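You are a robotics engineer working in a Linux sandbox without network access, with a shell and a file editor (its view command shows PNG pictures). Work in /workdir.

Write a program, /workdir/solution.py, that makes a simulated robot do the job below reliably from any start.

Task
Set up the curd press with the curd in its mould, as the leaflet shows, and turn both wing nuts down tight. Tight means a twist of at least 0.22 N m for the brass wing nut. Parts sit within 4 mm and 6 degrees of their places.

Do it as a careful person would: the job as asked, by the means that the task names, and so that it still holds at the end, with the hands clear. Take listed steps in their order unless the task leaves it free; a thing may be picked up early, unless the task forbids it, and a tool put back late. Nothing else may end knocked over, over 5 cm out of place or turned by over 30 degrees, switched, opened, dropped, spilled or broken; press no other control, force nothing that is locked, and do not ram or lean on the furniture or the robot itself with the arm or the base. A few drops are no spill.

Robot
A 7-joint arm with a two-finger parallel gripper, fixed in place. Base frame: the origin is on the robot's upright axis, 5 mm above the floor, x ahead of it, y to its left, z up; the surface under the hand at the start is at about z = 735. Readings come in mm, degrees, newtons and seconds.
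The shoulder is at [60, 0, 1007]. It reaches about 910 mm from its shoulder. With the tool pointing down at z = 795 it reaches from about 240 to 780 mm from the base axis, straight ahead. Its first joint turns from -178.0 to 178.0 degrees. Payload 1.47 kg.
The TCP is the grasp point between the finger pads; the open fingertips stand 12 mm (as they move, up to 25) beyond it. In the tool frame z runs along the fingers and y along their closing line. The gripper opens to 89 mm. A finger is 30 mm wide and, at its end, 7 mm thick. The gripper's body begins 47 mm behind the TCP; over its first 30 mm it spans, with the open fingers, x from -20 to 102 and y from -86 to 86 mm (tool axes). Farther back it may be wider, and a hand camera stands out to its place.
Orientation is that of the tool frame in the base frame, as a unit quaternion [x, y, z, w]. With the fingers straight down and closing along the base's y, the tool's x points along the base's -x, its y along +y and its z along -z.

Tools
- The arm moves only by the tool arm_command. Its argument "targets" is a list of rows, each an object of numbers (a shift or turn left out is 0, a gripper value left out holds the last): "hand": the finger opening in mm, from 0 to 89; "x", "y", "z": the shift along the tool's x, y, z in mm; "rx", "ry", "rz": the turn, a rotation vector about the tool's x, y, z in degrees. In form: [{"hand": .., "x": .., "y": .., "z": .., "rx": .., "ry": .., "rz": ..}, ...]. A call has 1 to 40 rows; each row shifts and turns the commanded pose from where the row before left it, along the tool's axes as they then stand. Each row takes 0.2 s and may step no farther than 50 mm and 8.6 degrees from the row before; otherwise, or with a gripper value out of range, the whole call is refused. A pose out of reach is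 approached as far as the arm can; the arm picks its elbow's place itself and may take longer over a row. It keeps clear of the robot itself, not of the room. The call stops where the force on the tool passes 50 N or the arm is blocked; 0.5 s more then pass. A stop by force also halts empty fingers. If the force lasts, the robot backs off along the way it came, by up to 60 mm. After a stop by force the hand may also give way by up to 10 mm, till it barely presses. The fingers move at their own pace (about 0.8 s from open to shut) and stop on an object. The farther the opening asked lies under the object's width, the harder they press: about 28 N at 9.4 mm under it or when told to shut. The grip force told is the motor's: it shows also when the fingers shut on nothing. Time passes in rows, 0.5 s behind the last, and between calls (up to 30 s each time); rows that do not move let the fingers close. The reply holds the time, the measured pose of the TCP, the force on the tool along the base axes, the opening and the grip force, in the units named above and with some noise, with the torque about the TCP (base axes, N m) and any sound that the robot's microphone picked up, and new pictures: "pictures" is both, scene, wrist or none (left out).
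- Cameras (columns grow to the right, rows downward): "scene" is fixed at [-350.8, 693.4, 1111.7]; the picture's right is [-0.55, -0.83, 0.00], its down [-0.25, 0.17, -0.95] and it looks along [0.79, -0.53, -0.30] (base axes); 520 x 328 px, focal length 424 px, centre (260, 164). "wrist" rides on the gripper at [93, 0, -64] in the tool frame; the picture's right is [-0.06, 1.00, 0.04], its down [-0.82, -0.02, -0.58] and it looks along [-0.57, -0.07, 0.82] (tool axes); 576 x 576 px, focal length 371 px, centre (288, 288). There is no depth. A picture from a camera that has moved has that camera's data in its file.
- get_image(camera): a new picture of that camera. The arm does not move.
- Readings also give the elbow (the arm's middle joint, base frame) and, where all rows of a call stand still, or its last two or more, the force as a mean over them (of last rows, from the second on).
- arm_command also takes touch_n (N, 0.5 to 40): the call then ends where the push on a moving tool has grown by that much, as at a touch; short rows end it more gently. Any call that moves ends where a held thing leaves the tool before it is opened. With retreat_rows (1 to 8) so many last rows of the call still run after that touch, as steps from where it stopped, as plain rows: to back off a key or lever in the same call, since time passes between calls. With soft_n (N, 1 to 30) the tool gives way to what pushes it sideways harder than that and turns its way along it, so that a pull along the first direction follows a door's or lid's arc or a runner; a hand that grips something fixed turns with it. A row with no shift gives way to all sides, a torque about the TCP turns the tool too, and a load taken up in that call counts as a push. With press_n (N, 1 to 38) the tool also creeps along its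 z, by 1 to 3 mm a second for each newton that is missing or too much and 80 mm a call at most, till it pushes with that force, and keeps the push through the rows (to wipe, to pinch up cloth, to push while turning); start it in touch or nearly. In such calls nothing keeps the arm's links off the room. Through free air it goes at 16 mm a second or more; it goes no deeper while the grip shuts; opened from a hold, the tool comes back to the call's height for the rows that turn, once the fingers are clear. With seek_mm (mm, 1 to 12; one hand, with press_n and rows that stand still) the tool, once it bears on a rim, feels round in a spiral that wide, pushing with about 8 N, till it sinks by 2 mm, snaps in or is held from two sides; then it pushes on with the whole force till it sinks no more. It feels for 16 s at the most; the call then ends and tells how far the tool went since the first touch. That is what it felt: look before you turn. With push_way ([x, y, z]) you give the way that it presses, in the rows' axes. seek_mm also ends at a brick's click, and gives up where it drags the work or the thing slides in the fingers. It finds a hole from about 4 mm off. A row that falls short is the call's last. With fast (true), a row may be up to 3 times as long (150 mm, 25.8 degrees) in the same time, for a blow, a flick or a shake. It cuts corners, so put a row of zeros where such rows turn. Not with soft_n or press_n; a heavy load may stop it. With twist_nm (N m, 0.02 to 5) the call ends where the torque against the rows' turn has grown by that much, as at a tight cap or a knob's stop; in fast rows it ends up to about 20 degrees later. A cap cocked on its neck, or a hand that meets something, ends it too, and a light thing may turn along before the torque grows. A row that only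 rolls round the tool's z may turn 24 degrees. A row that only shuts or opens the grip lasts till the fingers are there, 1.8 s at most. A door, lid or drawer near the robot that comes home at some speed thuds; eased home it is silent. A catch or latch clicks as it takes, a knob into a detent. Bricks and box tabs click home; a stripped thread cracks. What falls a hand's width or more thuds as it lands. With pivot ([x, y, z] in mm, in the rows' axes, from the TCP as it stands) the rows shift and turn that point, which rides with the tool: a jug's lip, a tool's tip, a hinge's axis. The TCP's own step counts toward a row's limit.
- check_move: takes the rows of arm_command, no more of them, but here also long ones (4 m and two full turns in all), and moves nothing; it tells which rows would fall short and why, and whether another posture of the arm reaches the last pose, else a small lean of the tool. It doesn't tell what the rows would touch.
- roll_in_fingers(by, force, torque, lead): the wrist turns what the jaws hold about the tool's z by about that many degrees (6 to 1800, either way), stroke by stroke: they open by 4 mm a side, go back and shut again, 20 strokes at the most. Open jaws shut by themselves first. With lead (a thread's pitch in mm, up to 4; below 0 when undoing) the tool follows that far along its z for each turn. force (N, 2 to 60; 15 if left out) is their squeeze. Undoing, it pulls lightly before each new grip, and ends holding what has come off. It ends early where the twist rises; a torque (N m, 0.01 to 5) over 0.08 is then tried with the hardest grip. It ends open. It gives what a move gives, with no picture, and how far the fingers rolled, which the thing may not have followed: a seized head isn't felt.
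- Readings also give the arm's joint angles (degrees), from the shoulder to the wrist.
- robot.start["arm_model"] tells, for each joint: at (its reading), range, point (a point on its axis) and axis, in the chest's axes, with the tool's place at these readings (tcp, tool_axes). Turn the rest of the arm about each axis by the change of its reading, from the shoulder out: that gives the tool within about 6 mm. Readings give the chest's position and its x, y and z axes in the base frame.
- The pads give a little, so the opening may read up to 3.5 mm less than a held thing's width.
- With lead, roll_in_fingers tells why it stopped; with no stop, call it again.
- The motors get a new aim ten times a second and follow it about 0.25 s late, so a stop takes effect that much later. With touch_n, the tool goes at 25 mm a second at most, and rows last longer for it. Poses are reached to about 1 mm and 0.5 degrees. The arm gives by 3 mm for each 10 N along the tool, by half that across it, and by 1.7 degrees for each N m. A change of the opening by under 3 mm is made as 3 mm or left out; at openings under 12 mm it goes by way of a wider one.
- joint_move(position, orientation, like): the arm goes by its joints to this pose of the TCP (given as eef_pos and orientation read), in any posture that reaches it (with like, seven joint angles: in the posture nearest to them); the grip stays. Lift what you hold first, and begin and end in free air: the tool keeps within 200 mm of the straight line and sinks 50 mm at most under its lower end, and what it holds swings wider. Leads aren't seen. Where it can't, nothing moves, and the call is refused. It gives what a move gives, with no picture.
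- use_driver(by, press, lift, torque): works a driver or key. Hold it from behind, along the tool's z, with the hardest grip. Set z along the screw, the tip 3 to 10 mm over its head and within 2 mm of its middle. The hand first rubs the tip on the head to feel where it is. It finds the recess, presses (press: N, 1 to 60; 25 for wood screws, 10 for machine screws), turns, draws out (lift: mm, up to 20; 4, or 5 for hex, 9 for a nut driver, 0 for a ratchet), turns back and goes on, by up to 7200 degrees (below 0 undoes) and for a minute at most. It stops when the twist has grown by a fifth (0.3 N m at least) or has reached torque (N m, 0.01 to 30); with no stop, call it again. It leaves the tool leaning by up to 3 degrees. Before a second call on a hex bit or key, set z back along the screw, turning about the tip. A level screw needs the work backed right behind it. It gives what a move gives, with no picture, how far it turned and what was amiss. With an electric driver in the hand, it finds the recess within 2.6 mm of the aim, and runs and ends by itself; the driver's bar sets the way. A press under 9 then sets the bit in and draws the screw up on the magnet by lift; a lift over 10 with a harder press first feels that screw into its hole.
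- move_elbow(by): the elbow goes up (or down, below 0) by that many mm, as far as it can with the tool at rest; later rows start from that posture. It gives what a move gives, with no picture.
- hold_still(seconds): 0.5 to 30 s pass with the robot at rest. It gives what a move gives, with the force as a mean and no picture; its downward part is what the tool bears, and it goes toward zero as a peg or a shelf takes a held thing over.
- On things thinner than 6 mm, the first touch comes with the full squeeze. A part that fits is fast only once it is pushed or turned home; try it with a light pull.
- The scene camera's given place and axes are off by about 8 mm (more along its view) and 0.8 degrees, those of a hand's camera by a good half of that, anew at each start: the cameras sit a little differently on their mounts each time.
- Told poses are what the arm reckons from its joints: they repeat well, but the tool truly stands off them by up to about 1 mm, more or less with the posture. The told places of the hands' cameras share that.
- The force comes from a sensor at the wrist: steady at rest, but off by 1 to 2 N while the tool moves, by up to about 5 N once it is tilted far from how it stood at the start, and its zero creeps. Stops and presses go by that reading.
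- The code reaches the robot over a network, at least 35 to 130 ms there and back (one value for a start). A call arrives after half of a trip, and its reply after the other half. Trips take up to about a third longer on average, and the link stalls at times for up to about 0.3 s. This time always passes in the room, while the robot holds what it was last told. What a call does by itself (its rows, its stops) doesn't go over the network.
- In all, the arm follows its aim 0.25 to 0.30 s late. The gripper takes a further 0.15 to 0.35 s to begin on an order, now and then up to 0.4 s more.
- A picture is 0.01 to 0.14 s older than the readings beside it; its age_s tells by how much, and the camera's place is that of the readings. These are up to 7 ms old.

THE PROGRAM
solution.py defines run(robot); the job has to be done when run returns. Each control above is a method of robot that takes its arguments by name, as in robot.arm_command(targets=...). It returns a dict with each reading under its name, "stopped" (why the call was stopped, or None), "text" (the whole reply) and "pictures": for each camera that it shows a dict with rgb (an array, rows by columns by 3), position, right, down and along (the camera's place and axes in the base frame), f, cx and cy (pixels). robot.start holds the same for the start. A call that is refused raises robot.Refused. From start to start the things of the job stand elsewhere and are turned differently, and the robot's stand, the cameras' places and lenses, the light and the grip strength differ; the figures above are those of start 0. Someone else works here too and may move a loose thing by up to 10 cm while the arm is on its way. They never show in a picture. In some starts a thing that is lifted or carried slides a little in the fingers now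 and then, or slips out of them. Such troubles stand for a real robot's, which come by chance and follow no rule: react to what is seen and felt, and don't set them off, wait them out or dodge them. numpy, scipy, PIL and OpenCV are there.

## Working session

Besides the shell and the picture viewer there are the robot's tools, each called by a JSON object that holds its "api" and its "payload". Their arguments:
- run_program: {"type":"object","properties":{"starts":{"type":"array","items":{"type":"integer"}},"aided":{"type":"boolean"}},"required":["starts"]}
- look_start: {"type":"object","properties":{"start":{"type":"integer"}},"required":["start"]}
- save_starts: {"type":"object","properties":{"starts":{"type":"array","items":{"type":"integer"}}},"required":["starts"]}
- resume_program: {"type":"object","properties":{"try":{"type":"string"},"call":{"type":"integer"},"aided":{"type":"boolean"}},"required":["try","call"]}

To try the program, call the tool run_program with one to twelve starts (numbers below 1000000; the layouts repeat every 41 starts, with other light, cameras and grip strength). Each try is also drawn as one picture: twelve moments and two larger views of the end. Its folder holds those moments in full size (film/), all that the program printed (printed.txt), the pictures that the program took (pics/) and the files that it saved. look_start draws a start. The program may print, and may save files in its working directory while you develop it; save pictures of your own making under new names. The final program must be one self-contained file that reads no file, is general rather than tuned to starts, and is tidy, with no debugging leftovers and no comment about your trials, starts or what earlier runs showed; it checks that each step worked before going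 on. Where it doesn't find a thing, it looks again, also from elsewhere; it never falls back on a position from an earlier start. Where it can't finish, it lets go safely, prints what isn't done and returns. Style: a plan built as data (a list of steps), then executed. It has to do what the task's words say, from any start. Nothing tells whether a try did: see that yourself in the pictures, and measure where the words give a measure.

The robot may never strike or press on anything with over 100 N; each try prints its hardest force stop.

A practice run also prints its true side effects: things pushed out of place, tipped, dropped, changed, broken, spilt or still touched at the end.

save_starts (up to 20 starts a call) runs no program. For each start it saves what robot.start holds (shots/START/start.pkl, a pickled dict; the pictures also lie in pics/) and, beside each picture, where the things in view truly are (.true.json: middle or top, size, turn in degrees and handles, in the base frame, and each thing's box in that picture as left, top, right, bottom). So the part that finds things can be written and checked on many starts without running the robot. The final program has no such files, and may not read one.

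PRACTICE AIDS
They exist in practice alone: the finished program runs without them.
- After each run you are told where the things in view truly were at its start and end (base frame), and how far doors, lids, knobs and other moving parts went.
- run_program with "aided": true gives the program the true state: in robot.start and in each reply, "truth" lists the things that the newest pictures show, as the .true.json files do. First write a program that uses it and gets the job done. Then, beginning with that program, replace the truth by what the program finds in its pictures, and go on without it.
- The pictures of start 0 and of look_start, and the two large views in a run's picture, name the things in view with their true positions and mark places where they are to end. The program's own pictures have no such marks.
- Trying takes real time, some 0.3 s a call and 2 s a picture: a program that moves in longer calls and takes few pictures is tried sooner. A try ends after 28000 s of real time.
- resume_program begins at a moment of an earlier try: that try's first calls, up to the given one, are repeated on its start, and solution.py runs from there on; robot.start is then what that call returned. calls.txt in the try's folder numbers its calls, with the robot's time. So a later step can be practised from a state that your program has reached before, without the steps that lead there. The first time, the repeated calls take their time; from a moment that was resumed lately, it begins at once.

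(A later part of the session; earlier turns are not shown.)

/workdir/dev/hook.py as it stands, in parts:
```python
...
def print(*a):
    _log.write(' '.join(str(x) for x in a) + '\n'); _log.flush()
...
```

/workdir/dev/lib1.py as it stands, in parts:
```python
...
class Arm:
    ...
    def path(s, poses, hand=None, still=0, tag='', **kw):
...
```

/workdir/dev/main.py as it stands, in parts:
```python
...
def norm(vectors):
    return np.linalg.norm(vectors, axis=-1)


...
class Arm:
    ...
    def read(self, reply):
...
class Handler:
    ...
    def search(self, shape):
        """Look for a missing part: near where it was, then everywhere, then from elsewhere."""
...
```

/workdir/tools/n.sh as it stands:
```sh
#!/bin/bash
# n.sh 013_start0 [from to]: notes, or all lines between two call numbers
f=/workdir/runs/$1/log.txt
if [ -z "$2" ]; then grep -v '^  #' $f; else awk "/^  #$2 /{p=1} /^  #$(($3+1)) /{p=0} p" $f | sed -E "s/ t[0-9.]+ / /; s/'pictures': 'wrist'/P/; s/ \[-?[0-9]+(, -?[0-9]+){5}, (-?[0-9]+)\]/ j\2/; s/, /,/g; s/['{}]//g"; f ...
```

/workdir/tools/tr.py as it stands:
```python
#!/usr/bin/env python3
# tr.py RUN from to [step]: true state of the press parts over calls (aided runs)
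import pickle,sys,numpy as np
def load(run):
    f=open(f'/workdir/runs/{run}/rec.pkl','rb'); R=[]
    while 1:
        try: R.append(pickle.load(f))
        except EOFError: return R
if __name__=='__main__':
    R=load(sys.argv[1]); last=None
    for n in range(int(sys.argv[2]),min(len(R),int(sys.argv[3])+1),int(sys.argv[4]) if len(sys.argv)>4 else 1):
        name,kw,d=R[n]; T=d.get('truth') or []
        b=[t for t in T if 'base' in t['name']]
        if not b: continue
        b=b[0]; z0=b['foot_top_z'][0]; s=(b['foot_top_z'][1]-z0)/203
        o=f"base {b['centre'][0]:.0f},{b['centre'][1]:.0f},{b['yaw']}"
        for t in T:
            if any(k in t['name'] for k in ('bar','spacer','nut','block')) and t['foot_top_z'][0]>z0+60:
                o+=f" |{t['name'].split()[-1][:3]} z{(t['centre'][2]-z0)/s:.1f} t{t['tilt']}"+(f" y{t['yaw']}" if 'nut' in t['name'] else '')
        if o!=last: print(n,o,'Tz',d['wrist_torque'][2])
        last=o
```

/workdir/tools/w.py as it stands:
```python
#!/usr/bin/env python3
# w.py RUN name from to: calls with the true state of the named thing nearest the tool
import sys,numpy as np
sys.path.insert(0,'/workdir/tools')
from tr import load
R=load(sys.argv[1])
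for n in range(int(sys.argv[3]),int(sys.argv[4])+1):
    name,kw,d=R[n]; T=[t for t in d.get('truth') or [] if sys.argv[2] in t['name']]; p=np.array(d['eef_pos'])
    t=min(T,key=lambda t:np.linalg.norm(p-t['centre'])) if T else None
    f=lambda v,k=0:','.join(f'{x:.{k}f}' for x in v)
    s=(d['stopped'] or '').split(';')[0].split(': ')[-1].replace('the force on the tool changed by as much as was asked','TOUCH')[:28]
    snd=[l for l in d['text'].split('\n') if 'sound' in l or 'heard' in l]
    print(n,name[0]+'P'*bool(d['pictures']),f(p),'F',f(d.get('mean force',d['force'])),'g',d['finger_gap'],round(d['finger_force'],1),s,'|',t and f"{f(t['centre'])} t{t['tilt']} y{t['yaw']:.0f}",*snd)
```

```bash
cd /workdir && ls -la --time-style=full-iso runs/017_start26 runs/017_start24 | head -40; cat runs/017_start26/printed.txt | tail; tail -5 runs/017_start26/calls.txt | cut -c1-200; for s in 3 5 6 7 8 9 10 11 12 13 24 26; do stat -c '%y %n' runs/017_start$s/calls.txt; done
```

```text
runs/017_start24:
total 3084
drwxr-xr-x  4 agent agent    4096 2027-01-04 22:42:39.736000559 +0000 .
drwxr-xr-x 49 agent agent    4096 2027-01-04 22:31:37.908030281 +0000 ..
-rw-r--r--  1 agent agent    9863 1970-01-01 00:00:00.000000000 +0000 calls.txt
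drwxr-xr-x  2 agent agent    4096 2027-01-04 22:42:39.680000562 +0000 film
-rw-r--r--  1 agent agent 1563487 1970-01-01 00:00:00.000000000 +0000 film.png
-rw-r--r--  1 agent agent   56413 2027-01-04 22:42:20.136953490 +0000 log.txt
-rw-r--r--  1 agent agent  102686 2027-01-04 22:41:33.104003552 +0000 notes.pkl
drwxr-xr-x  2 agent agent   16384 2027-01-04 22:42:17.654842067 +0000 pics
-rw-r--r--  1 agent agent       0 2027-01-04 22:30:58.408032055 +0000 printed.txt
-rw-r--r--  1 agent agent 1291060 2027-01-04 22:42:20.136953490 +0000 rec.pkl
-rw-r--r--  1 agent agent   79069 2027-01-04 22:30:58.105348548 +0000 solution.py

runs/017_start26:
total 1380
drwxr-xr-x  4 agent agent    4096 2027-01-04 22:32:22.836028263 +0000 .
drwxr-xr-x 49 agent agent    4096 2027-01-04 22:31:37.908030281 +0000 ..
-rw-r--r--  1 agent agent     609 1970-01-01 00:00:00.000000000 +0000 calls.txt
drwxr-xr-x  2 agent agent    4096 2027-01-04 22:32:22.824028264 +0000 film
-rw-r--r--  1 agent agent 1204954 1970-01-01 00:00:00.000000000 +0000 film.png
-rw-r--r--  1 agent agent    3502 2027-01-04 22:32:13.244028694 +0000 log.txt
-rw-r--r--  1 agent agent     842 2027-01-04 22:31:57.276029411 +0000 notes.pkl
drwxr-xr-x  2 agent agent    4096 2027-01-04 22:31:53.586563338 +0000 pics
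-rw-r--r--  1 agent agent       0 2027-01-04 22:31:16.686389029 +0000 printed.txt
-rw-r--r--  1 agent agent   87068 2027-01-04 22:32:13.244028694 +0000 rec.pkl
-rw-r--r--  1 agent agent   79069 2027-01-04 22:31:16.322008716 +0000 solution.py
25 36.7 s arm_command
26 38.8 s joint_move
27 39.7 s arm_command
28 52.0 s arm_command
29 55.9 s joint_move
1970-01-01 00:00:00.000000000 +0000 runs/017_start3/calls.txt
1970-01-01 00:00:00.000000000 +0000 runs/017_start5/calls.txt
1970-01-01 00:00:00.000000000 +0000 runs/017_start6/calls.txt
1970-01-01 00:00:00.000000000 +0000 runs/017_start7/calls.txt
1970-01-01 00:00:00.000000000 +0000 runs/017_start8/calls.txt
1970-01-01 00:00:00.000000000 +0000 runs/017_start9/calls.txt
1970-01-01 00:00:00.000000000 +0000 runs/017_start10/calls.txt
1970-01-01 00:00:00.000000000 +0000 runs/017_start11/calls.txt
1970-01-01 00:00:00.000000000 +0000 runs/017_start12/calls.txt
1970-01-01 00:00:00.000000000 +0000 runs/017_start13/calls.txt
1970-01-01 00:00:00.000000000 +0000 runs/017_start24/calls.txt
1970-01-01 00:00:00.000000000 +0000 runs/017_start26/calls.txt
```

```bash
cd /workdir && tail -4 runs/017_start26/log.txt | cut -c1-250; free -m; cat /sys/fs/cgroup/memory.events /sys/fs/cgroup/memory.max /sys/fs/cgroup/memory.peak 2>/dev/null; dmesg 2>/dev/null | tail -5; cat dev/hook.py
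```

```text
  #26 j t38.8 [409.3, 315.8, 1034.8] F [0.0, -0.3, 0.4] Tz 0.0 gap 88.8 0.1 [42, -1, 0, 107, 0, 73, -149]   
  #27 a t39.7 [409.2, 315.8, 1034.8] F [0.18, -0.41, 0.33] Tz 0.0 gap 88.8 0.0 [42, -1, 0, 107, 0, 73, -150] {'pictures': 'wrist'}  
N#27 base 0.8730654716491699 press base [412.2 311.8 765.8] foot 12.2 tilt 0 s 0.930 ERR [-0.8 -0.2 -0.8] yaw -0.2 truetilt 0
  #28 a t52.0 [409.3, 315.8, 1034.8] F [0.19, -0.41, 0.26] Tz 0.0 gap 20.0 0.1 [42, -1, 0, 107, 0, 73, -150]   
               total        used        free      shared  buff/cache   available
Mem:            3983         366        3641          13         199        3617
Swap:              0           0           0


# ---- development hook (not part of the final program)
import pickle as _pk, time as _tm, traceback as _tb
_log = open('log.txt', 'w')
def print(*a):
    _log.write(' '.join(str(x) for x in a) + '\n'); _log.flush()
class _Rec:
    def __init__(s, r):
        s._r = r; s.start = r.start; s.Refused = r.Refused; s._n = 0; s._f = open('rec.pkl', 'wb'); s._put('start', {}, r.start); s.truth = r.start.get('truth')
    def _put(s, name, kw, rep):
        d = dict(rep); d['pictures'] = {c: {k: (v if k != 'rgb' else int(v.astype(np.int64).sum())) for k, v in p.items()} for c, p in rep.get('pictures', {}).items()}
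        _pk.dump((name, kw, d), s._f); s._f.flush()
    def __getattr__(s, name):
        f = getattr(s._r, name)
        def call(**kw):
            rep = f(**kw); s._n += 1; s._put(name, kw, rep); s.truth = rep.get('truth')
            if 'eef_pos' in rep:
                o = {k: v for k, v in kw.items() if k not in ('targets', 'position', 'orientation', 'like')}
                x = {k: v for k, v in rep.items() if 'sound' in k or 'heard' in k or 'went' in k}
                print(f"  #{s._n} {name[0]} t{rep['time']}", rep['eef_pos'], 'F', rep.get('mean force', rep['force']), 'Tz', rep['wrist_torque'][2], 'gap', rep['finger_gap'], rep['finger_force'], [int(j) for j in rep['joint angles']], o or '', (rep['stopped'] or '').split(';')[0].replace('the force on the tool changed by as much as was asked', 'TOUCH'), x or '')
            return rep
        return call
_TN={'press base':'curd press base','drip dish':'steel drip dish','mould':'white mould','curd':'round curd','follower':'blue follower disc','pusher block':'wooden pusher block','pressure bar':'pressure bar','spacer':'black spacer','wing nut':'brass wing nut'}
np.set_printoptions(precision=1,suppress=True,linewidth=200)
_notes=open('notes.pkl','wb')
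def _err(r,th):
    ts=[t for t in (r.truth or []) if t['name']==_TN[th.shape.name]]
    if not ts: return ''
    t=min(ts,key=lambda t:norm(th.middle-t['centre'])); e=th.middle-t['centre']; e[2]=th.foot-t['foot_top_z'][0]
    return f"ERR {e} yaw {wrap(2*(azimuth(th.pose[:3,0])-t['yaw']))/2*bool(th.shape.period):.1f} truetilt {t['tilt']}"
def note(h,text,thing=None):
    r=h.arm.robot; o=''
    if thing: o=f"{thing.shape.name} {thing.middle} foot {thing.foot-h.scene.level:.1f} tilt {tilt(thing.pose):.0f} s {thing.scale:.3f} "+_err(r,thing)
    elif h.held:
        H=h.held; o='held '+_err(r,Thing(H.shape,h.arm.tool@H.pose,H.scale))
        if h.arm.view:
            p=h.bias@H.pose if text=='gripped' else h.seen_in_hand(h.arm.view)
            o+=f" seen {Thing(H.shape,p,H.scale).middle-H.middle} {rotation_vector(p@inverse(H.pose))[1]:.1f}"
    print(f'N#{r._n}',text,o)
    f=lambda t:t and (t.shape.name,t.pose,t.scale); S=h.scene
    _pk.dump(dict(n=r._n,text=text,thing=f(thing),held=f(h.held),base=f(S.base),loose=[f(t) for t in S.loose],fitted=[f(t) for t in S.fitted],table=S.table,leaflet=S.leaflet,cam=(S.camera.correction,S.camera.table_tone)),_notes); _notes.flush()
_run = run
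def run(robot):
    try: _run(_Rec(robot))
    except Exception:
        print("CRASH", _tb.format_exc())
    print('cpu', _tm.process_time())
```

```bash
cd /workdir && cat src/3_vision.py
```

```text
# ---------------------------------------------------------------- the hand camera

# Ranges of log(red / green), log(blue / green) and log(green), each less the table's.
COLOURS = {
    "table": ((-0.07, 0.05), (-0.14, 0.08), (-1.0, 0.7)),
    "wood": ((0.2, 0.65), (-1.3, -0.17), (-1.6, 0.7)),
    "brass": ((0.1, 0.6), (-4.0, -0.06), (-1.8, 0.9)),
    "cream": ((0.07, 0.24), (-0.55, -0.07), (-0.55, 1.0)),
    "white": ((0.04, 0.22), (-0.07, 0.25), (-0.5, 1.0)),
    "steel": ((0.055, 0.3), (-0.36, 0.2), (-1.9, 0.7)),
    "blue": ((-4.0, -0.2), (0.2, 1.5), (-1.8, 0.7)),
    "black": ((-4.0, 4.0), (-4.0, 4.0), (-6.0, -0.75)),
}


def tip_reach(gap):
    """How far the fingertips stand beyond the TCP; they swing on 55 mm links."""
    return np.sqrt(55.0 ** 2 - (gap / 2 - 9) ** 2) - 30


def finger_solids(gap):
    """The fingers and their links as convex pieces in the tool frame."""
    tip, inner = tip_reach(gap), gap / 2
    pieces = [lattice((-15, 15), (inner, inner + 7), (tip - 16, tip)),
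              lattice((-15, 15), (inner, inner + 13), (tip - 50, tip - 14)),
              np.vstack([lattice((-15, 15), (inner + 2, inner + 20), (tip - 42,)),
                         lattice((-15, 15), (min(inner, 25), inner + 48), (tip - 75,))])]
    return [piece * [1, side, 1] for piece in pieces for side in (-1, 1)]


def sample(image, pixels):
    """The image at fractional pixels of any array shape; zero outside the image."""
    grid = np.asarray(pixels, np.float32)
    if not grid.size:
        return np.zeros(grid.shape[:-1] + image.shape[2:])
    values = cv2.remap(image, grid.reshape(len(grid), -1, 2), None, cv2.INTER_LINEAR)
    return values.reshape(grid.shape[:-1] + image.shape[2:])


def commonest(tones, guess):
    """The tone at the peak of the hue's density that lies nearest to the guess."""
    for width in (0.08, 0.06, 0.04, 0.03, 0.03):
        near = norm(tones[:, :2] - guess[:2]) < width
        if near.sum() > 200:
            guess = np.median(tones[near], axis=0)
    return guess


@dataclass
class Camera:
    """What is learnt of the hand camera: how far it sits off its told place, and its tint."""
    correction: np.ndarray = field(default_factory=lambda: np.eye(4))
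    table_tone: np.ndarray = None


class View:
    """One picture of the hand camera, with the pose of the tool."""

    def __init__(self, camera, picture, tool, gap):
        self.camera, self.tool, self.gap = camera, tool, gap
        self.rgb = np.ascontiguousarray(picture["rgb"], np.uint8)
        self.focal = picture["f"]
        self.centre = np.array([picture["cx"], picture["cy"]]) - 0.5
        axes = np.column_stack([picture[name] for name in ("right", "down", "along")])
        self.told = shift(*picture["position"]) @ turn(*rotation_vector(axes))
        self.log = np.log(self.rgb.astype(np.float32) + 6)
        self.tones = self.log[..., [0, 2, 1]] - self.log[..., 1:2] * np.float32([1, 1, 0])
        self._likeness = {}

    @property
    def pose(self):
        return self.told @ self.camera.correction

    def project(self, points):
        local = apply(inverse(self.pose), points)
        pixels = self.focal * local[..., :2] / np.maximum(local[..., 2:], 1) + self.centre
        return np.clip(pixels, -5000, 5000)

    def shows(self, point):
        return bool((abs(self.project(point) - self.centre) < self.centre - 10).all())

    def cover(self, solids, margin=0):
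        """The mask of convex solids, grown by a margin in pixels."""
        mask = np.zeros(self.rgb.shape[:2], np.uint8)
        for solid in solids:
            hull = cv2.convexHull(np.round(self.project(solid) * 8).astype(np.int32))
            cv2.fillConvexPoly(mask, hull, 1, shift=3)
        return cv2.dilate(mask, np.ones((2 * margin + 1,) * 2, np.uint8))

    def fingers(self, margin):
        return self.cover([apply(self.tool, solid) for solid in finger_solids(self.gap)], margin)

    @cached_property
    def clear(self):
        """1 where the fingers don't hide the scene."""
        mask = 1 - self.fingers(5).astype(np.float32)
        return np.pad(mask[3:-3, 3:-3], 3)

    @cached_property
    def table_tone(self):
        return commonest(self.tones[::3, ::3].reshape(-1, 3), self.camera.table_tone)

    def likeness(self, colour):
        """For each pixel, from 0 to 1, how much it looks like that colour."""
        if colour not in self._likeness:
            tones = cv2.GaussianBlur(self.tones, (0, 0), 0.7) - np.float32(self.table_tone)
            low, high = np.float32(COLOURS[colour]).T
            inside = np.minimum(tones - low, high - tones) / np.float32([0.04, 0.08, 0.3])
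            self._likeness[colour] = np.clip(inside + 0.5, 0, 1).prod(axis=2)
        return self._likeness[colour]


def match_features(views):
    """Matched features: the told camera poses (n, 2, 4, 4) and the rays in them (n, 2, 3)."""
    sift = cv2.SIFT_create(700, contrastThreshold=0.02, enable_precise_upscale=True)
    found = []
    for view in views:
        grey = cv2.cvtColor(view.rgb, cv2.COLOR_RGB2GRAY)
        keys, descriptors = sift.detectAndCompute(grey, 1 - view.fingers(25))
        if len(keys) > 2:
            flat = (np.array([key.pt for key in keys]) - view.centre) / view.focal
            found.append((view.told, unit(np.c_[flat, np.ones(len(flat))]), descriptors))
    poses, rays = [], []
    for (pose_a, rays_a, a), (pose_b, rays_b, b) in itertools.combinations(found, 2):
        for best, second in cv2.BFMatcher().knnMatch(a, b, k=2):
            if best.distance < 0.75 * second.distance:
                poses.append((pose_a, pose_b))
                rays.append((rays_a[best.queryIdx], rays_b[best.trainIdx]))
    if len(poses) < 50:
        raise Trouble("the hand camera's pictures have too little in common")
    return np.array(poses), np.array(rays)


def calibrate(camera, views):
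    """Find how the camera truly sits on the hand. Gives the points that were seen twice."""
    def correction(x):
        return shift(*x[:3]) @ turn(*x[3:])

    def sightlines(x, chosen):
        true = poses[chosen] @ correction(x)
        return true[..., :3, 3], np.einsum("nkij,nkj->nki", true[..., :3, :3], rays[chosen])

    def misses(x, chosen):
        starts, ways = sightlines(x, chosen)
        normals = np.cross((starts[:, 1] - starts[:, 0])[:, None], ways)
        return views[0].focal * (normals[:, 0] * ways[:, 1]).sum(1) / (norm(norm(normals)) + 1e-6)

    poses, rays = match_features(views)
    x, everything, usual = np.zeros(6), slice(None), np.repeat([8.0, 1.0], 3)
    for limit in (12, 4, 1.5):
        chosen = abs(misses(x, everything)) < limit
        x = least_squares(lambda y: np.r_[misses(y, chosen), y / usual], x,
                          loss="soft_l1", f_scale=limit / 5).x
    camera.correction = correction(x)

    starts, ways = sightlines(x, abs(misses(x, everything)) < 1)
    normal = np.cross(ways[:, 0], ways[:, 1])
    depth = (np.cross(starts[:, 1] - starts[:, 0], ways[:, 1]) * normal).sum(1)
    depth /= norm(normal) ** 2 + 1e-12
    return (starts[:, 0] + ways[:, 0] * depth[:, None])[(norm(normal) > 0.15) & (depth > 100)]


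def outline(view, solids, spacing=4.0):
    """Points on the outline that convex solids make in a view, and its outward normals there."""
    flats = [view.project(solid).astype(np.float32) for solid in solids]
    orders = [cv2.convexHull(flat, returnPoints=False)[:, 0] for flat in flats]
    hulls = [flat[order] for flat, order in zip(flats, orders)]
    sides = [np.roll(hull, -1, axis=0) - hull for hull in hulls]
    outward = [unit(side[:, ::-1] * [1, -1]) for side in sides]
    points, normals = [], []
    for k, solid in enumerate(solids):
        ends = np.r_[0, np.cumsum(norm(sides[k]))]
        count = int(np.clip(ends[-1] / spacing, 24, 160))
        place = np.interp((np.arange(count) + 0.5) / count * ends[-1], ends, np.arange(len(ends)))
        index = np.minimum(place.astype(int), len(sides[k]) - 1)
        share = (place - index)[:, None]
        corners = solid[orders[k]]
        here = corners[index] * (1 - share) + np.roll(corners, -1, axis=0)[index] * share
        pixels, bare = view.project(here), np.ones(count, bool)
        for other in set(range(len(solids))) - {k}:
            bare &= ((pixels[:, None] - hulls[other]) * outward[other]).sum(2).max(1) > 1.5
        points.append(here[bare])
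        normals.append(outward[k][index][bare])
    return np.vstack(points), np.vstack(normals)


def rim_normals(view, rim):
    pixels = view.project(rim)
    return unit((np.roll(pixels, -1, axis=0) - np.roll(pixels, 1, axis=0))[:, ::-1] * [1, -1])


def find_edges(view, clear, points, normals, reach, colour=None):
    """How many pixels along its normal each point's edge lies, and how sure that is.

    With a colour, edges that have it on their inner side alone count most.
    """
    offsets = np.arange(-np.ceil(reach) - 3, np.ceil(reach) + 3.1, 0.5)
    lines = view.project(points)[:, None] + offsets[:, None] * normals[:, None]
    profile = sample(view.rgb.astype(np.float32), lines)
    strength = norm(profile[:, 8:-4] - profile[:, 4:-8])
    strength /= 25 + np.median(profile[..., 1], axis=1, keepdims=True)
    merit = np.minimum(strength, 0.25) + 0.3 * strength
    if colour:
        like = sample(view.likeness(colour), lines)
        merit *= np.clip(like[:, :-12] - like[:, 12:], 0.05, 1)
    seen = sample(clear, lines) > 0.99
    merit *= seen[:, :-12] * seen[:, 12:] * np.exp(-0.7 * (offsets[6:-6] / reach) ** 2)
    rows = np.arange(len(points))[:, None]
    best = merit.argmax(axis=1)[:, None]
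    around = np.clip(best + np.arange(-3, 4), 0, merit.shape[1] - 1)
    peak = strength[rows, around]
    peak = np.maximum(peak - 0.6 * peak.max(axis=1, keepdims=True), 1e-9)
    found = (peak * offsets[6:-6][around]).sum(1) / peak.sum(1)
    return found, np.minimum(merit[rows, best][:, 0] / 0.2, 1) * seen[:, len(offsets) // 2]


def fit(shape, pose, scale, views, masks, freedom, axes=np.eye(4), reaches=(8, 4, 2, 2)):
    """Move a shape till its edges lie on those in the views. Gives its pose and scale.

    The freedom tells how far it may be off: three shifts and three turns in the given axes,
    and the scale in percent. Masks, one for each view, are 0 where it is hidden.
    """
    free = np.flatnonzero(freedom)
    stiffness = 1 / np.asarray(freedom, float)[free]
    pivot = moved_to(axes, apply(pose, shape.points.mean(axis=0) * scale))

    def change(x):
        grown = np.diag([1 + x[6] / 100] * 3 + [1])
        return pivot @ shift(*x[:3]) @ turn(*x[3:6]) @ grown @ inverse(pivot)

    x = np.zeros(7)
    for reach in reaches:
        placed = change(x) @ pose
        nudges = [change(x + 0.1 * np.eye(7)[k]) @ inverse(change(x)) for k in free]
        slopes, errors, weights = [], [], []
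        for view, mask in zip(views, masks):
            solids = [apply(placed, solid * scale) for solid in shape.solids]
            edges = [(*outline(view, solids), shape.colour)]
            for rim in (apply(placed, rim * scale) for rim in shape.rims):
                edges.append((rim, rim_normals(view, rim), None))
            for points, normals, colour in edges:
                error, weight = find_edges(view, mask, points, normals, reach, colour)
                moved = view.project(np.array([apply(nudge, points) for nudge in nudges]))
                slopes.append(((moved - view.project(points)) * normals).sum(2).T / 0.1)
                errors.append(error)
                weights.append(weight)
        slopes, errors, weights = np.vstack(slopes), np.hstack(errors), np.hstack(weights)
        step = np.zeros(len(free))
        for width in (reach, reach / 2, reach / 3, reach / 4):
            weighted = slopes.T * weights / (1 + ((errors - slopes @ step) / width) ** 2)
            step = np.linalg.solve(weighted @ slopes + np.diag(stiffness ** 2),
                                   weighted @ errors - stiffness ** 2 * x[free])
        x[free] += step
    growth = 1 + x[6] / 100
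    return change(x) @ pose @ np.diag([1 / growth] * 3 + [1]), scale * growth


def agreement(shape, pose, scale, views, masks):
    """The share of the outline with the shape's colour inside and not outside; None if unseen."""
    shares = []
    for view, mask in zip(views, masks):
        points, normals = outline(view, [apply(pose, solid * scale) for solid in shape.solids])
        lines = view.project(points)[:, None] + np.array([[-2.0], [3.0]]) * normals[:, None]
        seen = (sample(mask, lines) > 0.99).all(axis=1)
        if seen.sum() > len(seen) * (0.2 if shape in (BASE, BAR) else 0.4):
            like = sample(view.likeness(shape.colour), lines)[seen]
            shares.append(like[:, 0] * (1 - like[:, 1]))
    return np.hstack(shares).mean() if shares else None


def evidence(views, colour, grid, masks, unseen=0.0):
    """How much of a colour the views show, on average, at each point of a grid."""
    total, count = 0.01 * unseen, 0.01
    for view, mask in zip(views, masks):
        pixels = view.project(grid)
        seen = sample(mask, pixels)
        total, count = total + seen * sample(view.likeness(colour), pixels), count + seen
    return total / count


def level_grid(frame, half_x, half_y, cell):
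    """A grid of points in a frame's xy plane; columns run along x."""
    x, y = np.meshgrid(np.arange(-half_x, half_x, cell), np.arange(-half_y, half_y, cell))
    return apply(frame, np.dstack([x, y, np.zeros_like(x)]))


def footprint_kernel(solids, cell):
    """A filter that answers to the solids, seen from above, on a bare background."""
    half = int(norm(np.vstack(solids)[:, :2]).max() / cell) + 7
    body = np.zeros((2 * half + 1,) * 2, np.uint8)
    for solid in solids:
        hull = cv2.convexHull(np.round((solid[:, :2] / cell + half) * 8).astype(np.int32))
        cv2.fillConvexPoly(body, hull, 1, shift=3)
    away = cv2.distanceTransform(1 - body, cv2.DIST_L2, 3)
    band = (away > 1) & (away < 6)
    return np.float32(body / body.sum() - band / band.sum())


def likeliest_places(solids, attitudes, shown, grid, count):
    """The poses at which the solids' footprint best matches what is shown on a level grid."""
    cell = norm(grid[0, 1] - grid[0, 0])
    to_grid = turn(z=-azimuth(grid[0, 1] - grid[0, 0]))
    best, which = np.full(shown.shape, -1.0), np.zeros(shown.shape, int)
    for k, attitude in enumerate(attitudes):
        kernel = footprint_kernel([apply(to_grid @ attitude, solid) for solid in solids], cell)
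        answer = cv2.filter2D(shown, -1, kernel, borderType=cv2.BORDER_CONSTANT)
        best, which = np.maximum(best, answer), np.where(answer > best, k, which)
    places = []
    while len(places) < count and best.max() > 0.15:
        peak = np.unravel_index(best.argmax(), best.shape)
        places.append(shift(*grid[peak]) @ attitudes[which[peak]])
        best[norm(grid - grid[peak]) < 30] = -1
    return places
```

```bash
cd /workdir && python3 - <<'E'
import sys; sys.path.insert(0,'tools')
from tr import load
R=load('017_start24')
for n in range(172,177):
    name,kw,d=R[n]
    print(n,name,d['time'],len(kw.get('targets',[])),[(t['name'],t['centre'],t['tilt'],t['yaw']) for t in d['truth'] if 'block' in t['name']], [l for l in d['text'].split('\n') if 'heard' in l])
print([(t['name'],t['centre']) for t in R[172][2]['truth']])
R=load('017_start5')
for n in range(168,171):
    name,kw,d=R[n]
    print(n,name,d['time'],len(kw.get('targets',[])),[(t['name'],t['centre'],t['tilt'],t['yaw']) for t in d['truth'] if 'block' in t['name']], [l for l in d['text'].split('\n') if 'heard' in l])
E
python3 tools/w.py 017_start24 curd 88 94;python3 tools/w.py 017_start3 'round curd' 95 99; python3 tools/w.py 017_start12 'round curd' 102 106; python3 tools/w.py 017_start6 'bar' 189 192; python3 tools/w.py 017_start6 'nut' 297 300;  python3 tools/w.py 017_start3 'nut' 515 518; python3 tools/w.py 017_start9 'dish' 45 48
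```

```text
172 arm_command 382.5 1 [('wooden pusher block', [550.0, 101.0, 755.0], 0, -23.0)] []
173 arm_command 384.4 6 [('wooden pusher block', [550.0, 100.0, 811.0], 1, -21.0)] []
174 arm_command 385.1 10 [('wooden pusher block', [393.0, 22.0, 755.0], 0, -19.0)] []
175 arm_command 387.7 10 [('wooden pusher block', [-276.0, 625.0, 13.0], 90, 3.0)] ['heard: thud, thud, thud']
176 arm_command 389.8 4 [('wooden pusher block', [-1233.0, 571.0, 13.0], 90, 3.0)] []
[('curd press base', [385.0, 274.0, 833.0]), ('steel drip dish', [385.0, 273.0, 782.0]), ('white mould', [385.0, 274.0, 808.0]), ('round curd', [386.0, 274.0, 800.0]), ('blue follower disc', [385.0, 275.0, 840.0]), ('wooden pusher block', [550.0, 101.0, 755.0]), ('pressure bar', [632.0, 47.0, 741.0]), ('black spacer', [512.0, -80.0, 741.0]), ('black spacer', [666.0, 2.0, 741.0]), ('brass wing nut', [452.0, 174.0, 740.0]), ('brass wing nut', [585.0, -87.0, 740.0]), ('leaflet', [600.0, 428.0, 872.0])]
168 arm_command 351.5 1 [('wooden pusher block', [566.0, -136.0, 757.0], 0, 107.0)] []
169 arm_command 353.4 6 [('wooden pusher block', [547.0, -91.0, 755.0], 90, 24.0)] []
170 arm_command 356.0 10 [('wooden pusher block', [547.0, -91.0, 755.0], 90, 24.0)] []
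88 aP 223,652,772 F 0,-0,-0 g 77.6 0.1  | 222,652,753 t0 y-171
89 a 223,652,772 F 0,-0,0 g 59.6 0.1  | 222,652,753 t0 y-171
90 a 223,652,772 F 0,-0,0 g 65.2 0.8 the held thing left the tool | 223,652,753 t0 y-171
91 a 222,652,772 F 0,-0,1 g 55.6 10.4 the held thing left the tool | 222,652,753 t0 y-170
92 aP 222,652,773 F 0,-0,1 g 52.8 3.1  | 222,652,753 t0 y-170
93 a 222,652,858 F 0,-0,-1 g 52.4 1.4  | 222,652,838 t0 y-170
94 a 223,652,858 F 0,-0,-0 g 67.2 0.1  | 223,652,753 t0 y-170
95 a 620,350,778 F -0,-0,1 g 60.5 1.5  | 620,351,759 t0 y-26
96 a 620,350,778 F -0,-0,1 g 61.2 2.2 the held thing left the tool | 621,351,759 t0 y-26
97 aP 620,350,778 F 0,-0,1 g 59.5 10.0 the held thing left the tool | 620,351,759 t0 y-26
98 a 620,350,863 F 0,0,-1 g 56.8 1.7  | 620,351,844 t0 y-26
99 a 620,350,864 F 0,0,-0 g 71.7 0.0  | 622,353,759 t0 y-23
102 a 477,249,788 F -1,-0,0 g 60.0 0.7  | 477,249,768 t0 y-40
103 a 477,249,787 F -1,-0,0 g 60.0 7.9 the held thing left the tool | 477,249,768 t0 y-40
104 aP 477,249,788 F -1,-0,0 g 56.4 2.3  | 477,249,768 t0 y-41
105 a 476,249,873 F -0,-0,-2 g 56.4 2.4  | 476,249,852 t0 y-41
106 a 476,249,873 F -0,-0,-0 g 71.2 0.0  | 476,249,768 t0 y-42 heard: thud
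189 a 614,183,762 F 0,0,-0 g 33.6 28.1  | 614,183,742 t0 y151
190 aP 614,183,762 F -0,-0,-0 g 33.6 27.9  | 614,183,742 t0 y151
191 a 614,183,824 F -0,0,0 g 21.6 0.1 the held thing left the tool | 616,187,742 t0 y153
192 a 615,183,1004 F 0,0,-1 g 21.6 0.1  | 616,187,742 t0 y153
297 aP 638,57,761 F 0,-0,-1 g 40.5 27.7  | 636,62,742 t90 y24
298 a 639,57,845 F 0,0,-2 g 40.5 27.8  | 636,62,827 t90 y24
299 j 627,72,846 F 0,1,-1 g 28.3 0.0 the held thing left the tool | 665,108,742 t107 y-101
300 a 627,72,1005 F 0,0,-1 g 28.3 0.1  | 664,110,742 t90 y-103
515 j 536,-288,852 F 0,-1,-0 g 46.2 28.3  | 523,-279,837 t2 y-107
516 a 535,-287,792 F 0,-1,-0 g 34.3 0.1 the held thing left the tool | 490,-276,746 t90 y-94
517 a 535,-287,871 F 0,-0,-0 g 34.3 0.1  | 490,-277,746 t90 y-94
518 a 534,-287,972 F 0,-1,0 g 34.3 0.0  | 574,-86,947 t0 y-46
45 a 134,489,856 F -0,0,-2 g 5.3 27.1  | 146,438,834 t0 y-38
46 j 135,489,1029 F 0,0,-1 g 5.3 26.9  | 146,438,1007 t0 y-38
47 j 238,472,1030 F 8,-2,-2 g 0.0 20.4 the held thing left the tool | 156,431,749 t0 y-39 heard: thud
48 a 257,465,1030 F -0,0,-0 g 14.8 0.0  | 156,431,749 t0 y-39
```

```bash
cd /workdir
cat tools/tr.py | head -30; python3 tools/tr.py 017_start8 354 358; python3 tools/tr.py 017_start8 470 473;  python3 tools/tr.py 017_start8 532 543; tools/n.sh 017_start8 534 541; python3 - <<'E'
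import sys; sys.path.insert(0,'tools')
from tr import load
for r,a,b in (('017_start24',88,93),('017_start3',93,98),('017_start12',100,105)):
    R=load(r); print([(R[n][1]['targets'][0].get('hand') and round(R[n][1]['targets'][0]['hand'],1),R[n][2]['time'],R[n][2]['finger_gap'],R[n][2]['finger_force']) for n in range(a,b+1)])
E
```

```text
#!/usr/bin/env python3
# tr.py RUN from to [step]: true state of the press parts over calls (aided runs)
import pickle,sys,numpy as np
def load(run):
    f=open(f'/workdir/runs/{run}/rec.pkl','rb'); R=[]
    while 1:
        try: R.append(pickle.load(f))
        except EOFError: return R
if __name__=='__main__':
    R=load(sys.argv[1]); last=None
    for n in range(int(sys.argv[2]),min(len(R),int(sys.argv[3])+1),int(sys.argv[4]) if len(sys.argv)>4 else 1):
        name,kw,d=R[n]; T=d.get('truth') or []
        b=[t for t in T if 'base' in t['name']]
        if not b: continue
        b=b[0]; z0=b['foot_top_z'][0]; s=(b['foot_top_z'][1]-z0)/203
        o=f"base {b['centre'][0]:.0f},{b['centre'][1]:.0f},{b['yaw']}"
        for t in T:
            if any(k in t['name'] for k in ('bar','spacer','nut','block')) and t['foot_top_z'][0]>z0+60:
                o+=f" |{t['name'].split()[-1][:3]} z{(t['centre'][2]-z0)/s:.1f} t{t['tilt']}"+(f" y{t['yaw']}" if 'nut' in t['name'] else '')
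        if o!=last: print(n,o,'Tz',d['wrist_torque'][2])
        last=o
354 base 300,301,-26.0 |blo z125.4 t0 |bar z157.2 t0 |spa z175.1 t0 |spa z175.1 t0 |nut z196.0 t0 y-43.0 Tz -0.03
355 base 300,301,-26.0 |blo z125.4 t0 |bar z157.2 t0 |spa z175.1 t0 |spa z175.1 t0 |nut z196.0 t0 y-150.0 Tz -0.04
356 base 300,301,-26.0 |blo z125.4 t0 |bar z157.2 t0 |spa z175.1 t0 |spa z175.1 t0 |nut z196.0 t0 y173.0 Tz -0.05
470 base 299,301,-26.0 |blo z125.4 t0 |bar z157.2 t0 |spa z175.1 t0 |spa z175.1 t0 |nut z196.0 t0 y147.0 |nut z196.0 t0 y173.0 Tz -0.05
471 base 299,301,-26.0 |blo z125.4 t0 |bar z157.2 t0 |spa z175.1 t0 |spa z175.1 t0 |nut z196.0 t0 y39.0 |nut z196.0 t0 y173.0 Tz -0.08
472 base 299,301,-26.0 |blo z125.4 t0 |bar z157.2 t0 |spa z175.1 t0 |spa z175.1 t0 |nut z196.0 t0 y3.0 |nut z196.0 t0 y173.0 Tz -0.02
532 base 299,301,-26.0 |blo z124.4 t1 |bar z156.2 t1 |spa z176.1 t1 |spa z172.2 t1 |nut z193.0 t0 y165.0 |nut z196.0 t0 y-109.0 Tz 0.4
533 base 299,301,-26.0 |blo z124.4 t1 |bar z156.2 t1 |spa z176.1 t1 |spa z172.2 t1 |nut z193.0 t0 y165.0 |nut z196.0 t0 y-110.0 Tz 0.51
534 base 299,301,-26.0 |blo z124.4 t1 |bar z156.2 t1 |spa z176.1 t1 |spa z172.2 t1 |nut z193.0 t0 y167.0 |nut z196.0 t0 y-110.0 Tz -0.05
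540 base 299,301,-26.0 |blo z124.4 t1 |bar z156.2 t1 |spa z175.1 t1 |spa z172.2 t1 |nut z193.0 t0 y168.0 |nut z196.0 t0 y-110.0 Tz -0.03
541 base 299,301,-26.0 |blo z124.4 t1 |bar z156.2 t1 |spa z176.1 t1 |spa z172.2 t1 |nut z193.0 t0 y169.0 |nut z196.0 t0 y-111.0 Tz -0.05
 #534 a [222.7,337.4,945.0] F [-0.26,1.22,-0.64] Tz -0.05 gap 55.1 0.1 j-71 
 #535 a [222.2,337.7,995.1] F [-0.4,0.4,0.0] Tz -0.05 gap 55.1 0.0 j-71 
== tighten the first wing nut
 #536 a [222.2,337.7,994.6] F [-0.45,0.4,-0.07] Tz -0.05 gap 55.1 0.1 j-71 
 #537 j [376.6,263.9,997.3] F [-0.7,0.3,0.2] Tz -0.05 gap 55.1 0.0 j49 
 #538 a [376.6,264.3,946.2] F [-0.4,0.5,0.1] Tz -0.04 gap 55.1 0.0 j49 touch_n: 4.0 
 #539 a [376.3,264.2,947.3] F [-0.43,0.41,0.18] Tz -0.04 gap 55.1 0.1 j50 
 #540 a [376.1,263.3,947.2] F [-0.64,-1.42,0.56] Tz -0.03 gap 43.2 27.5 j50 
tighten the first wing nut: the fingers didnt shut on the wing nuts hub
 #541 a [376.0,264.3,947.3] F [-0.45,-0.12,0.21] Tz -0.05 gap 57.5 0.0 j50 
[(None, 191.6, 77.6, 0.1), (60.0, 193.7, 59.6, 0.1), (55.5, 195.4, 65.2, 0.8), (51.5, 197.3, 55.6, 10.4), (None, 198.2, 52.8, 3.1), (None, 200.1, 52.4, 1.4)]
[(None, 208.6, 81.9, 0.0), (64.4, 210.6, 63.9, 0.1), (59.9, 212.0, 60.5, 1.5), (55.9, 214.2, 61.2, 2.2), (None, 215.8, 59.5, 10.0), (None, 217.7, 56.8, 1.7)]
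[(None, 206.2, 82.8, 0.1), (64.6, 208.1, 64.8, 0.1), (60.1, 209.7, 60.0, 0.7), (56.1, 211.8, 60.0, 7.9), (None, 212.6, 56.4, 2.3), (None, 214.5, 56.4, 2.4)]
```

```bash
cd /workdir && cat > tools/ny.py <<'E'
#!/usr/bin/env python3
# ny.py RUN a b step: yaw of both nuts (by side of the base), bar tilt, spacer z
import sys,numpy as np
sys.path.insert(0,'/workdir/tools')
from tr import load
R=load(sys.argv[1]); o=[]
for n in range(int(sys.argv[2]),min(len(R),int(sys.argv[3])+1),int(sys.argv[4])):
    d=R[n][2]; T=d.get('truth') or []
    N=sorted([t for t in T if 'nut' in t['name']],key=lambda t:t['centre'][0]+.37*t['centre'][1]); S=sorted([t for t in T if 'spacer' in t['name']],key=lambda t:t['centre'][0]+.37*t['centre'][1])
    p=np.array(d['eef_pos'])
    o.append(f"{n}@{d['time']:.0f}:"+'/'.join(('*' if np.linalg.norm(p-t['centre'])<40 else '')+f"{t['yaw']:.0f}" for t in N)+f" T{100*d['wrist_torque'][2]:.0f}")
print('  '.join(o))
E
python3 tools/ny.py 017_start8 472 540 3; python3 tools/ny.py 017_start8 540 642 10; python3 tools/nt.py 017_start8 472 534; python3 - <<'E'
import sys; sys.path.insert(0,'/workdir/tools')
from tr import load
R=load('017_start8'); d=R[533][2]
for t in d['truth']: print({k:v for k,v in t.items() if k not in ('box',)})
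print(d.keys())
E
```

```text
472@1204:*3/173 T-2  475@1210:3/173 T-4  478@1216:*3/173 T-4  481@1228:*-33/173 T-1  484@1235:*-33/173 T-4  487@1253:*148/173 T-4  490@1260:*148/173 T-4  493@1279:*-32/173 T0  496@1286:*-32/173 T-4  499@1306:*149/173 T-3  502@1313:*149/173 T-4  505@1329:*-16/174 T-11  508@1341:*-18/179 T-4  511@1345:*-17/-179 T-9  514@1371:*-50/-159 T10  517@1386:*-70/-147 T-8  520@1424:*-123/-126 T15  523@1460:*-176/-109 T12  526@1473:*168/-107 T16  529@1480:*168/-107 T-4  532@1486:*165/-109 T40  535@1492:167/-110 T-5  538@1499:167/*-110 T-4
540@1503:168/*-110 T-3  550@1520:169/-111 T-5  560@1541:170/*-111 T-2  570@1559:171/-111 T-5  580@1580:172/*-111 T-2  590@1597:173/-111 T-5  600@1618:174/*-111 T-7  610@1635:175/-102 T-5  620@1656:175/*-102 T-11  630@1673:177/-102 T-5  640@1694:178/*-102 T-6
472:36/36/-2F2 480:18/18/-1F3 481:18/18/-1F2 486:108/107/-4F1 487:72/72/-4F1 492:108/108/-5F1 493:73/72/0F2 498:108/108/-5F1 499:71/71/-3F2 504:108/108/-5F1 505:60/57/-11*F0 506:12/3/8F1 511:1/-1/-9*F0 512:18/14/11F1 513:2/2/-7*F1 514:18/17/10F1 515:1/1/-7*F1 516:17/17/12F1 517:2/2/-8*F1 518:17/17/18F1 519:18/18/17F1 520:18/18/15F1 521:18/17/14F0 522:18/18/22F0 523:18/18/12F0 524:0/2/-9*F1 525:15/14/30F1 531:3/3/16*F1 [2x nut0 40 51]
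{'name': 'curd press base', 'centre': [299.0, 301.0, 836.0], 'size': [250.0, 170.0, 203.0], 'yaw': -26.0, 'tilt': 0, 'foot_top_z': [734.0, 938.0]}
{'name': 'steel drip dish', 'centre': [300.0, 301.0, 785.0], 'size': [110.0, 110.0, 22.0], 'yaw': 105.0, 'tilt': 0, 'foot_top_z': [774.0, 796.0]}
{'name': 'white mould', 'centre': [299.0, 302.0, 811.0], 'size': [67.0, 67.0, 66.0], 'yaw': -127.0, 'tilt': 1, 'foot_top_z': [777.0, 844.0]}
{'name': 'round curd', 'centre': [299.0, 303.0, 803.0], 'size': [58.0, 58.0, 42.0], 'yaw': -116.0, 'tilt': 1, 'foot_top_z': [781.0, 824.0]}
{'name': 'blue follower disc', 'centre': [300.0, 301.0, 843.0], 'size': [59.0, 59.0, 38.0], 'yaw': 57.0, 'tilt': 1, 'foot_top_z': [823.0, 862.0]}
{'name': 'wooden pusher block', 'centre': [299.0, 300.0, 859.0], 'size': [43.0, 43.0, 46.0], 'yaw': -44.0, 'tilt': 1, 'foot_top_z': [835.0, 882.0]}
{'name': 'pressure bar', 'centre': [299.0, 301.0, 891.0], 'size': [224.0, 36.0, 18.0], 'yaw': 154.0, 'tilt': 1, 'foot_top_z': [880.0, 902.0]}
{'name': 'black spacer', 'centre': [375.0, 264.0, 911.0], 'size': [22.0, 22.0, 18.0], 'yaw': 57.0, 'tilt': 1, 'foot_top_z': [901.0, 920.0]}
{'name': 'black spacer', 'centre': [222.0, 338.0, 907.0], 'size': [22.0, 22.0, 18.0], 'yaw': -17.0, 'tilt': 1, 'foot_top_z': [898.0, 916.0]}
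{'name': 'brass wing nut', 'centre': [223.0, 339.0, 928.0], 'size': [44.0, 17.0, 23.0], 'yaw': 165.0, 'tilt': 0, 'foot_top_z': [916.0, 939.0]}
{'name': 'brass wing nut', 'centre': [376.0, 263.0, 931.0], 'size': [44.0, 17.0, 23.0], 'yaw': -110.0, 'tilt': 0, 'foot_top_z': [920.0, 943.0]}
{'name': 'small slate board', 'centre': [133.0, 607.0, 737.0], 'size': [104.0, 96.0, 6.0], 'yaw': -6.0, 'tilt': 0, 'foot_top_z': [734.0, 740.0]}
{'name': 'leaflet', 'centre': [495.0, 548.0, 866.0], 'size': [415.0, 190.0, 262.0], 'yaw': -28.0, 'tilt': 0, 'foot_top_z': [734.0, 997.0]}
dict_keys(['stopped', 'text', 'time', 'eef_pos', 'orientation', 'force', 'mean force', 'wrist_torque', 'finger_gap', 'finger_force', 'joint angles', 'elbow', "joints allow a turn about the tool's z of", 'chest position', 'chest axes', 'truth', 'pictures'])
```

```bash
cd /workdir && python3 tools/nt.py 017_start12 538 625; python3 tools/ny.py 017_start12 540 625 5; echo; python3 tools/nt.py 017_start7 540 632;  python3 tools/ny.py 017_start7 560 632 5; for s in 3 6 7 9 11 12 13; do n=$(grep -c '^  #' runs/017_start$s/log.txt); python3 tools/tr.py 017_start$s $n $n; done; grep -h 'N#.* base 0' runs/017_start{3,6,7,9,11,12,13}/log.txt | grep -o ' s [0-9.]*' | tr '\n' ' '
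```

```text
538:108/107/8F4 539:36/34/9F4 547:18/18/8F1 548:18/18/10F1 553:20/19/-7*F1 554:18/14/15F1 555:18/12/13F3 556:18/15/17F1 557:18/17/18F1 558:14/13/11*F1 [2x nut0 37 62] 568:18/3/13F3 569:18/18/14F0 574:18/18/10F1 575:26/25/-7*F1 576:17/17/15F1 577:18/18/22F1 578:18/18/28F1 580:18/17/28F2 582:1/2/-4*F1 [8x nut5 32 36 31 33 30 27 29 33] 592:11/12/20*F1 [8x nut6 30 39 22 27 40 36 38 30] 602:0/1/12*F1 [1x nut0 43] 611:8/1/20*F1 [1x nut0 45] 620:8/-0/16*F2 [1x nut0 51]
540@1294:118/*-161 T1  545@1302:118/*-161 T2  550@1320:118/*163 T1  555@1343:118/*118 T13  560@1370:118/*73 T62  565@1381:*118/73 T1  570@1403:*97/73 T0  575@1425:*54/73 T-7  580@1466:*-16/73 T28  585@1472:*-19/73 T31  590@1478:*-23/73 T33  595@1493:*-37/73 T22  600@1499:*-41/73 T30  605@1506:-42/73 T1  610@1516:-42/*73 T-1  615@1528:-42/72 T1  620@1543:*-42/72 T16  625@1551:-42/72 T1

540:108/108/5F3 541:72/71/5F3 546:108/108/2F0 547:72/72/1F0 552:108/108/5F4 553:72/71/4F3 558:108/108/0F0 559:72/72/3F0 564:108/106/9F4 565:71/64/9F0 570:2/2/-2*F1 571:18/17/10F0 572:34/31/-1*F0 573:18/18/13F0 574:18/18/14F1 575:5/4/11*F0 [1x nut0 46] 584:18/16/8F0 585:18/16/10F1 590:2/2/-3*F0 591:18/17/9F0 592:97/88/-3*F1 593:18/18/14F0 594:18/17/15F0 595:18/18/13F0 596:9/10/13F0 601:18/18/15F0 602:18/17/13F1 603:18/18/15F0 604:18/18/14F0 605:18/18/14F1 606:18/18/17F0 607:18/18/15F0 608:13/12/14*F0 [1x nut0 47] 617:8/5/16*F1 [2x nut0 41 56] 627:7/1/14*F1 [1x nut0 46]
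560@1409:35/*0 T0  565@1439:35/*-170 T9  570@1449:35/*-172 T-2  575@1483:35/*100 T11  580@1491:35/100 T1  585@1509:*3/100 T10  590@1518:*1/100 T-3  595@1562:*-157/100 T13  600@1575:*-167/100 T3  605@1616:*104/100 T14  610@1642:*56/105 T1  615@1651:56/*105 T2  620@1664:57/*100 T0  625@1672:*57/100 T0  630@1684:56/102 T0
744 base 530,-6,-61.0 |blo z124.2 t1 |bar z156.7 t1 |spa z175.2 t1 |spa z173.3 t1 |nut z195.6 t0 y59.0 |nut z193.7 t0 y152.0 Tz -0.01
662 base 430,372,-33.0 |blo z123.5 t0 |bar z155.7 t0 |spa z174.0 t0 |spa z174.0 t0 |nut z194.4 t0 y-107.0 |nut z194.4 t0 y-1.0 Tz -0.01
632 base 542,253,21.0 |blo z123.2 t1 |bar z155.5 t1 |spa z174.7 t1 |spa z171.7 t1 |nut z192.9 t0 y102.0 |nut z194.9 t0 y56.0 Tz 0.01
603 base 374,350,-45.0 |blo z124.8 t1 |bar z156.5 t1 |spa z175.5 t1 |spa z173.4 t1 |nut z194.5 t0 y164.0 |nut z196.7 t1 y174.0 Tz -0.01
716 base 387,400,-149.0 |blo z124.6 t1 |bar z156.8 t1 |spa z175.9 t1 |spa z172.9 t1 |nut z194.0 t0 y37.0 |nut z197.0 t1 y163.0 Tz -0.02
625 base 446,0,-87.0 |blo z124.8 t0 |bar z156.4 t0 |spa z175.1 t0 |spa z175.1 t0 |nut z195.6 t0 y72.0 |nut z195.6 t0 y-42.0 Tz 0.01
627 base 461,325,138.0 |blo z124.1 t0 |bar z156.8 t0 |spa z174.1 t0 |spa z174.1 t0 |nut z195.3 t0 y-10.0 |nut z195.3 t0 y47.0 Tz -0.02
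 s 1.077  s 0.933  s 0.994  s 0.950  s 1.002  s 1.079  s 1.043 
```

```bash
cd /workdir && for s in 10 13 11 7 3; do echo "## $s"; tools/n.sh 017_start$s | grep -B1 -A1 -E 'doubt|come to rest' | grep -v '^--' | grep -v '^==' | sed -E 's/^(put|lay|set) [^:]*: //' | cut -c1-150; done; python3 - <<'E'
import sys,glob,re; sys.path.insert(0,'/workdir/tools')
from tr import load
for d in sorted(glob.glob('runs/01[67]*')):
    L=open(d+'/log.txt').read()
    m=re.search(r'== put the curd.*?== lay',L,re.S)
    if not m: continue
    g=re.findall(r'N#(\d+) gripped',m[0])[-1]; e=re.findall(r'N#(\d+) left',m[0])[-1]
    R=load(d[5:]); print(d[5:],[(R[n][2]['finger_gap'],R[n][2]['finger_force']) for n in (int(g),int(e))],min(R[n][2]['finger_force'] for n in range(int(g),int(e)+1)))
E
```

```text
## 10
N#233 doubt spacer [748. -160.9 747.3] foot 0.0 ERR [0. 0.1 0.5]
the spacer wasn't taken: it isn't where it was
N#247 base press base [505.2 253.6 757.] foot -1.0 ERR [0.2 0.6 -0.4] yaw -0.1
N#254 doubt spacer [936.7 349.8 750.] foot 2.7 ERR [400.7 173.8 -158.8]
the spacer wasn't taken: the fingers have no way to it
## 13
N#215 doubt spacer [188. 701.1 751.5] foot 0.0 ERR [-340. 435.1 -172.9]
the spacer wasn't taken: it isn't where it was
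N#229 base press base [462.2 323.8 761.1] foot -1.9 ERR [0.2 -1.2 -1.8] yaw -0.4
N#241 doubt spacer [67.9 366. 751.5] foot 0.0 ERR [-460.1 100. -172.9]
the spacer wasn't taken: it isn't where it was
## 11
N#123 tracked follower [523.9 26.4 764.4] foot 0.0 ERR [0.9 0.4 0.4]
N#127 doubt follower [523.9 26.4 764.4] foot 0.0 ERR [0.9 0.4 0.4]
the follower wasn't taken: the fingers didn't get round it
N#153 tracked follower [523.7 26.4 764.4] foot 0.0 ERR [0.7 0.4 0.4]
N#157 doubt follower [523.7 26.4 764.4] foot 0.0 ERR [0.7 0.4 0.4]
the follower wasn't taken: the fingers didn't get round it
N#285 tracked spacer [569.6 342.4 754.4] foot 0.0 ERR [0.6 0.4 0.4]
N#291 doubt spacer [569.6 342.4 754.4] foot 0.0 ERR [73.6 19.4 0.4]
the spacer wasn't taken: the fingers didn't shut on its width
## 7
N#37 doubt drip dish [392.3 421.3 749.7] foot 0.0 ERR [-82.7 -39.7 -0.2]
the drip dish wasn't taken: it isn't where it was
## 3
N#193 left 11.0 held ERR [-0.6 -0.1 11.5]
the pusher block didn't come to rest on its seat
N#197 over rest held ERR [0.3 -1. 11.1] truetilt 1
N#269 tracked spacer [491.8 -276.3 746.] foot 0.0 ERR [-1.2 -0.3 -0.7]
N#273 doubt spacer [491.8 -276.3 746.] foot 0.0 ERR [-1.2 67.7 -0.7]
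the spacer wasn't taken: the fingers didn't get round it
016_start14 [(51.2, 2.7), (51.2, 2.8)] 1.6
016_start16 [(54.0, 2.2), (54.0, 2.2)] 2.1
016_start2 [(56.8, 2.3), (56.3, 1.8)] 1.6
016_start20 [(60.0, 0.1), (50.8, 2.2)] 0.1
016_start22 [(52.9, 3.8), (52.9, 3.3)] 3.3
016_start4 [(51.7, 2.7), (51.3, 1.9)] 1.5
017_start10 [(46.1, 5.1), (46.1, 5.5)] 5.1
017_start11 [(52.5, 3.6), (52.0, 2.8)] 2.5
017_start12 [(54.7, 4.3), (54.4, 4.3)] 3.8
017_start13 [(54.7, 2.5), (54.7, 2.1)] 1.9
017_start24 [(51.9, 2.7), (51.9, 2.2)] 2.0
017_start3 [(56.1, 2.8), (55.8, 2.1)] 1.8
017_start5 [(44.8, 4.3), (44.8, 4.4)] 3.6
017_start6 [(48.8, 2.6), (48.8, 2.3)] 1.6
017_start7 [(53.2, 6.1), (52.0, 2.0)] 1.7
017_start8 [(52.9, 3.2), (52.9, 2.2)] 2.1
017_start9 [(50.0, 2.7), (50.0, 2.8)] 2.2
```

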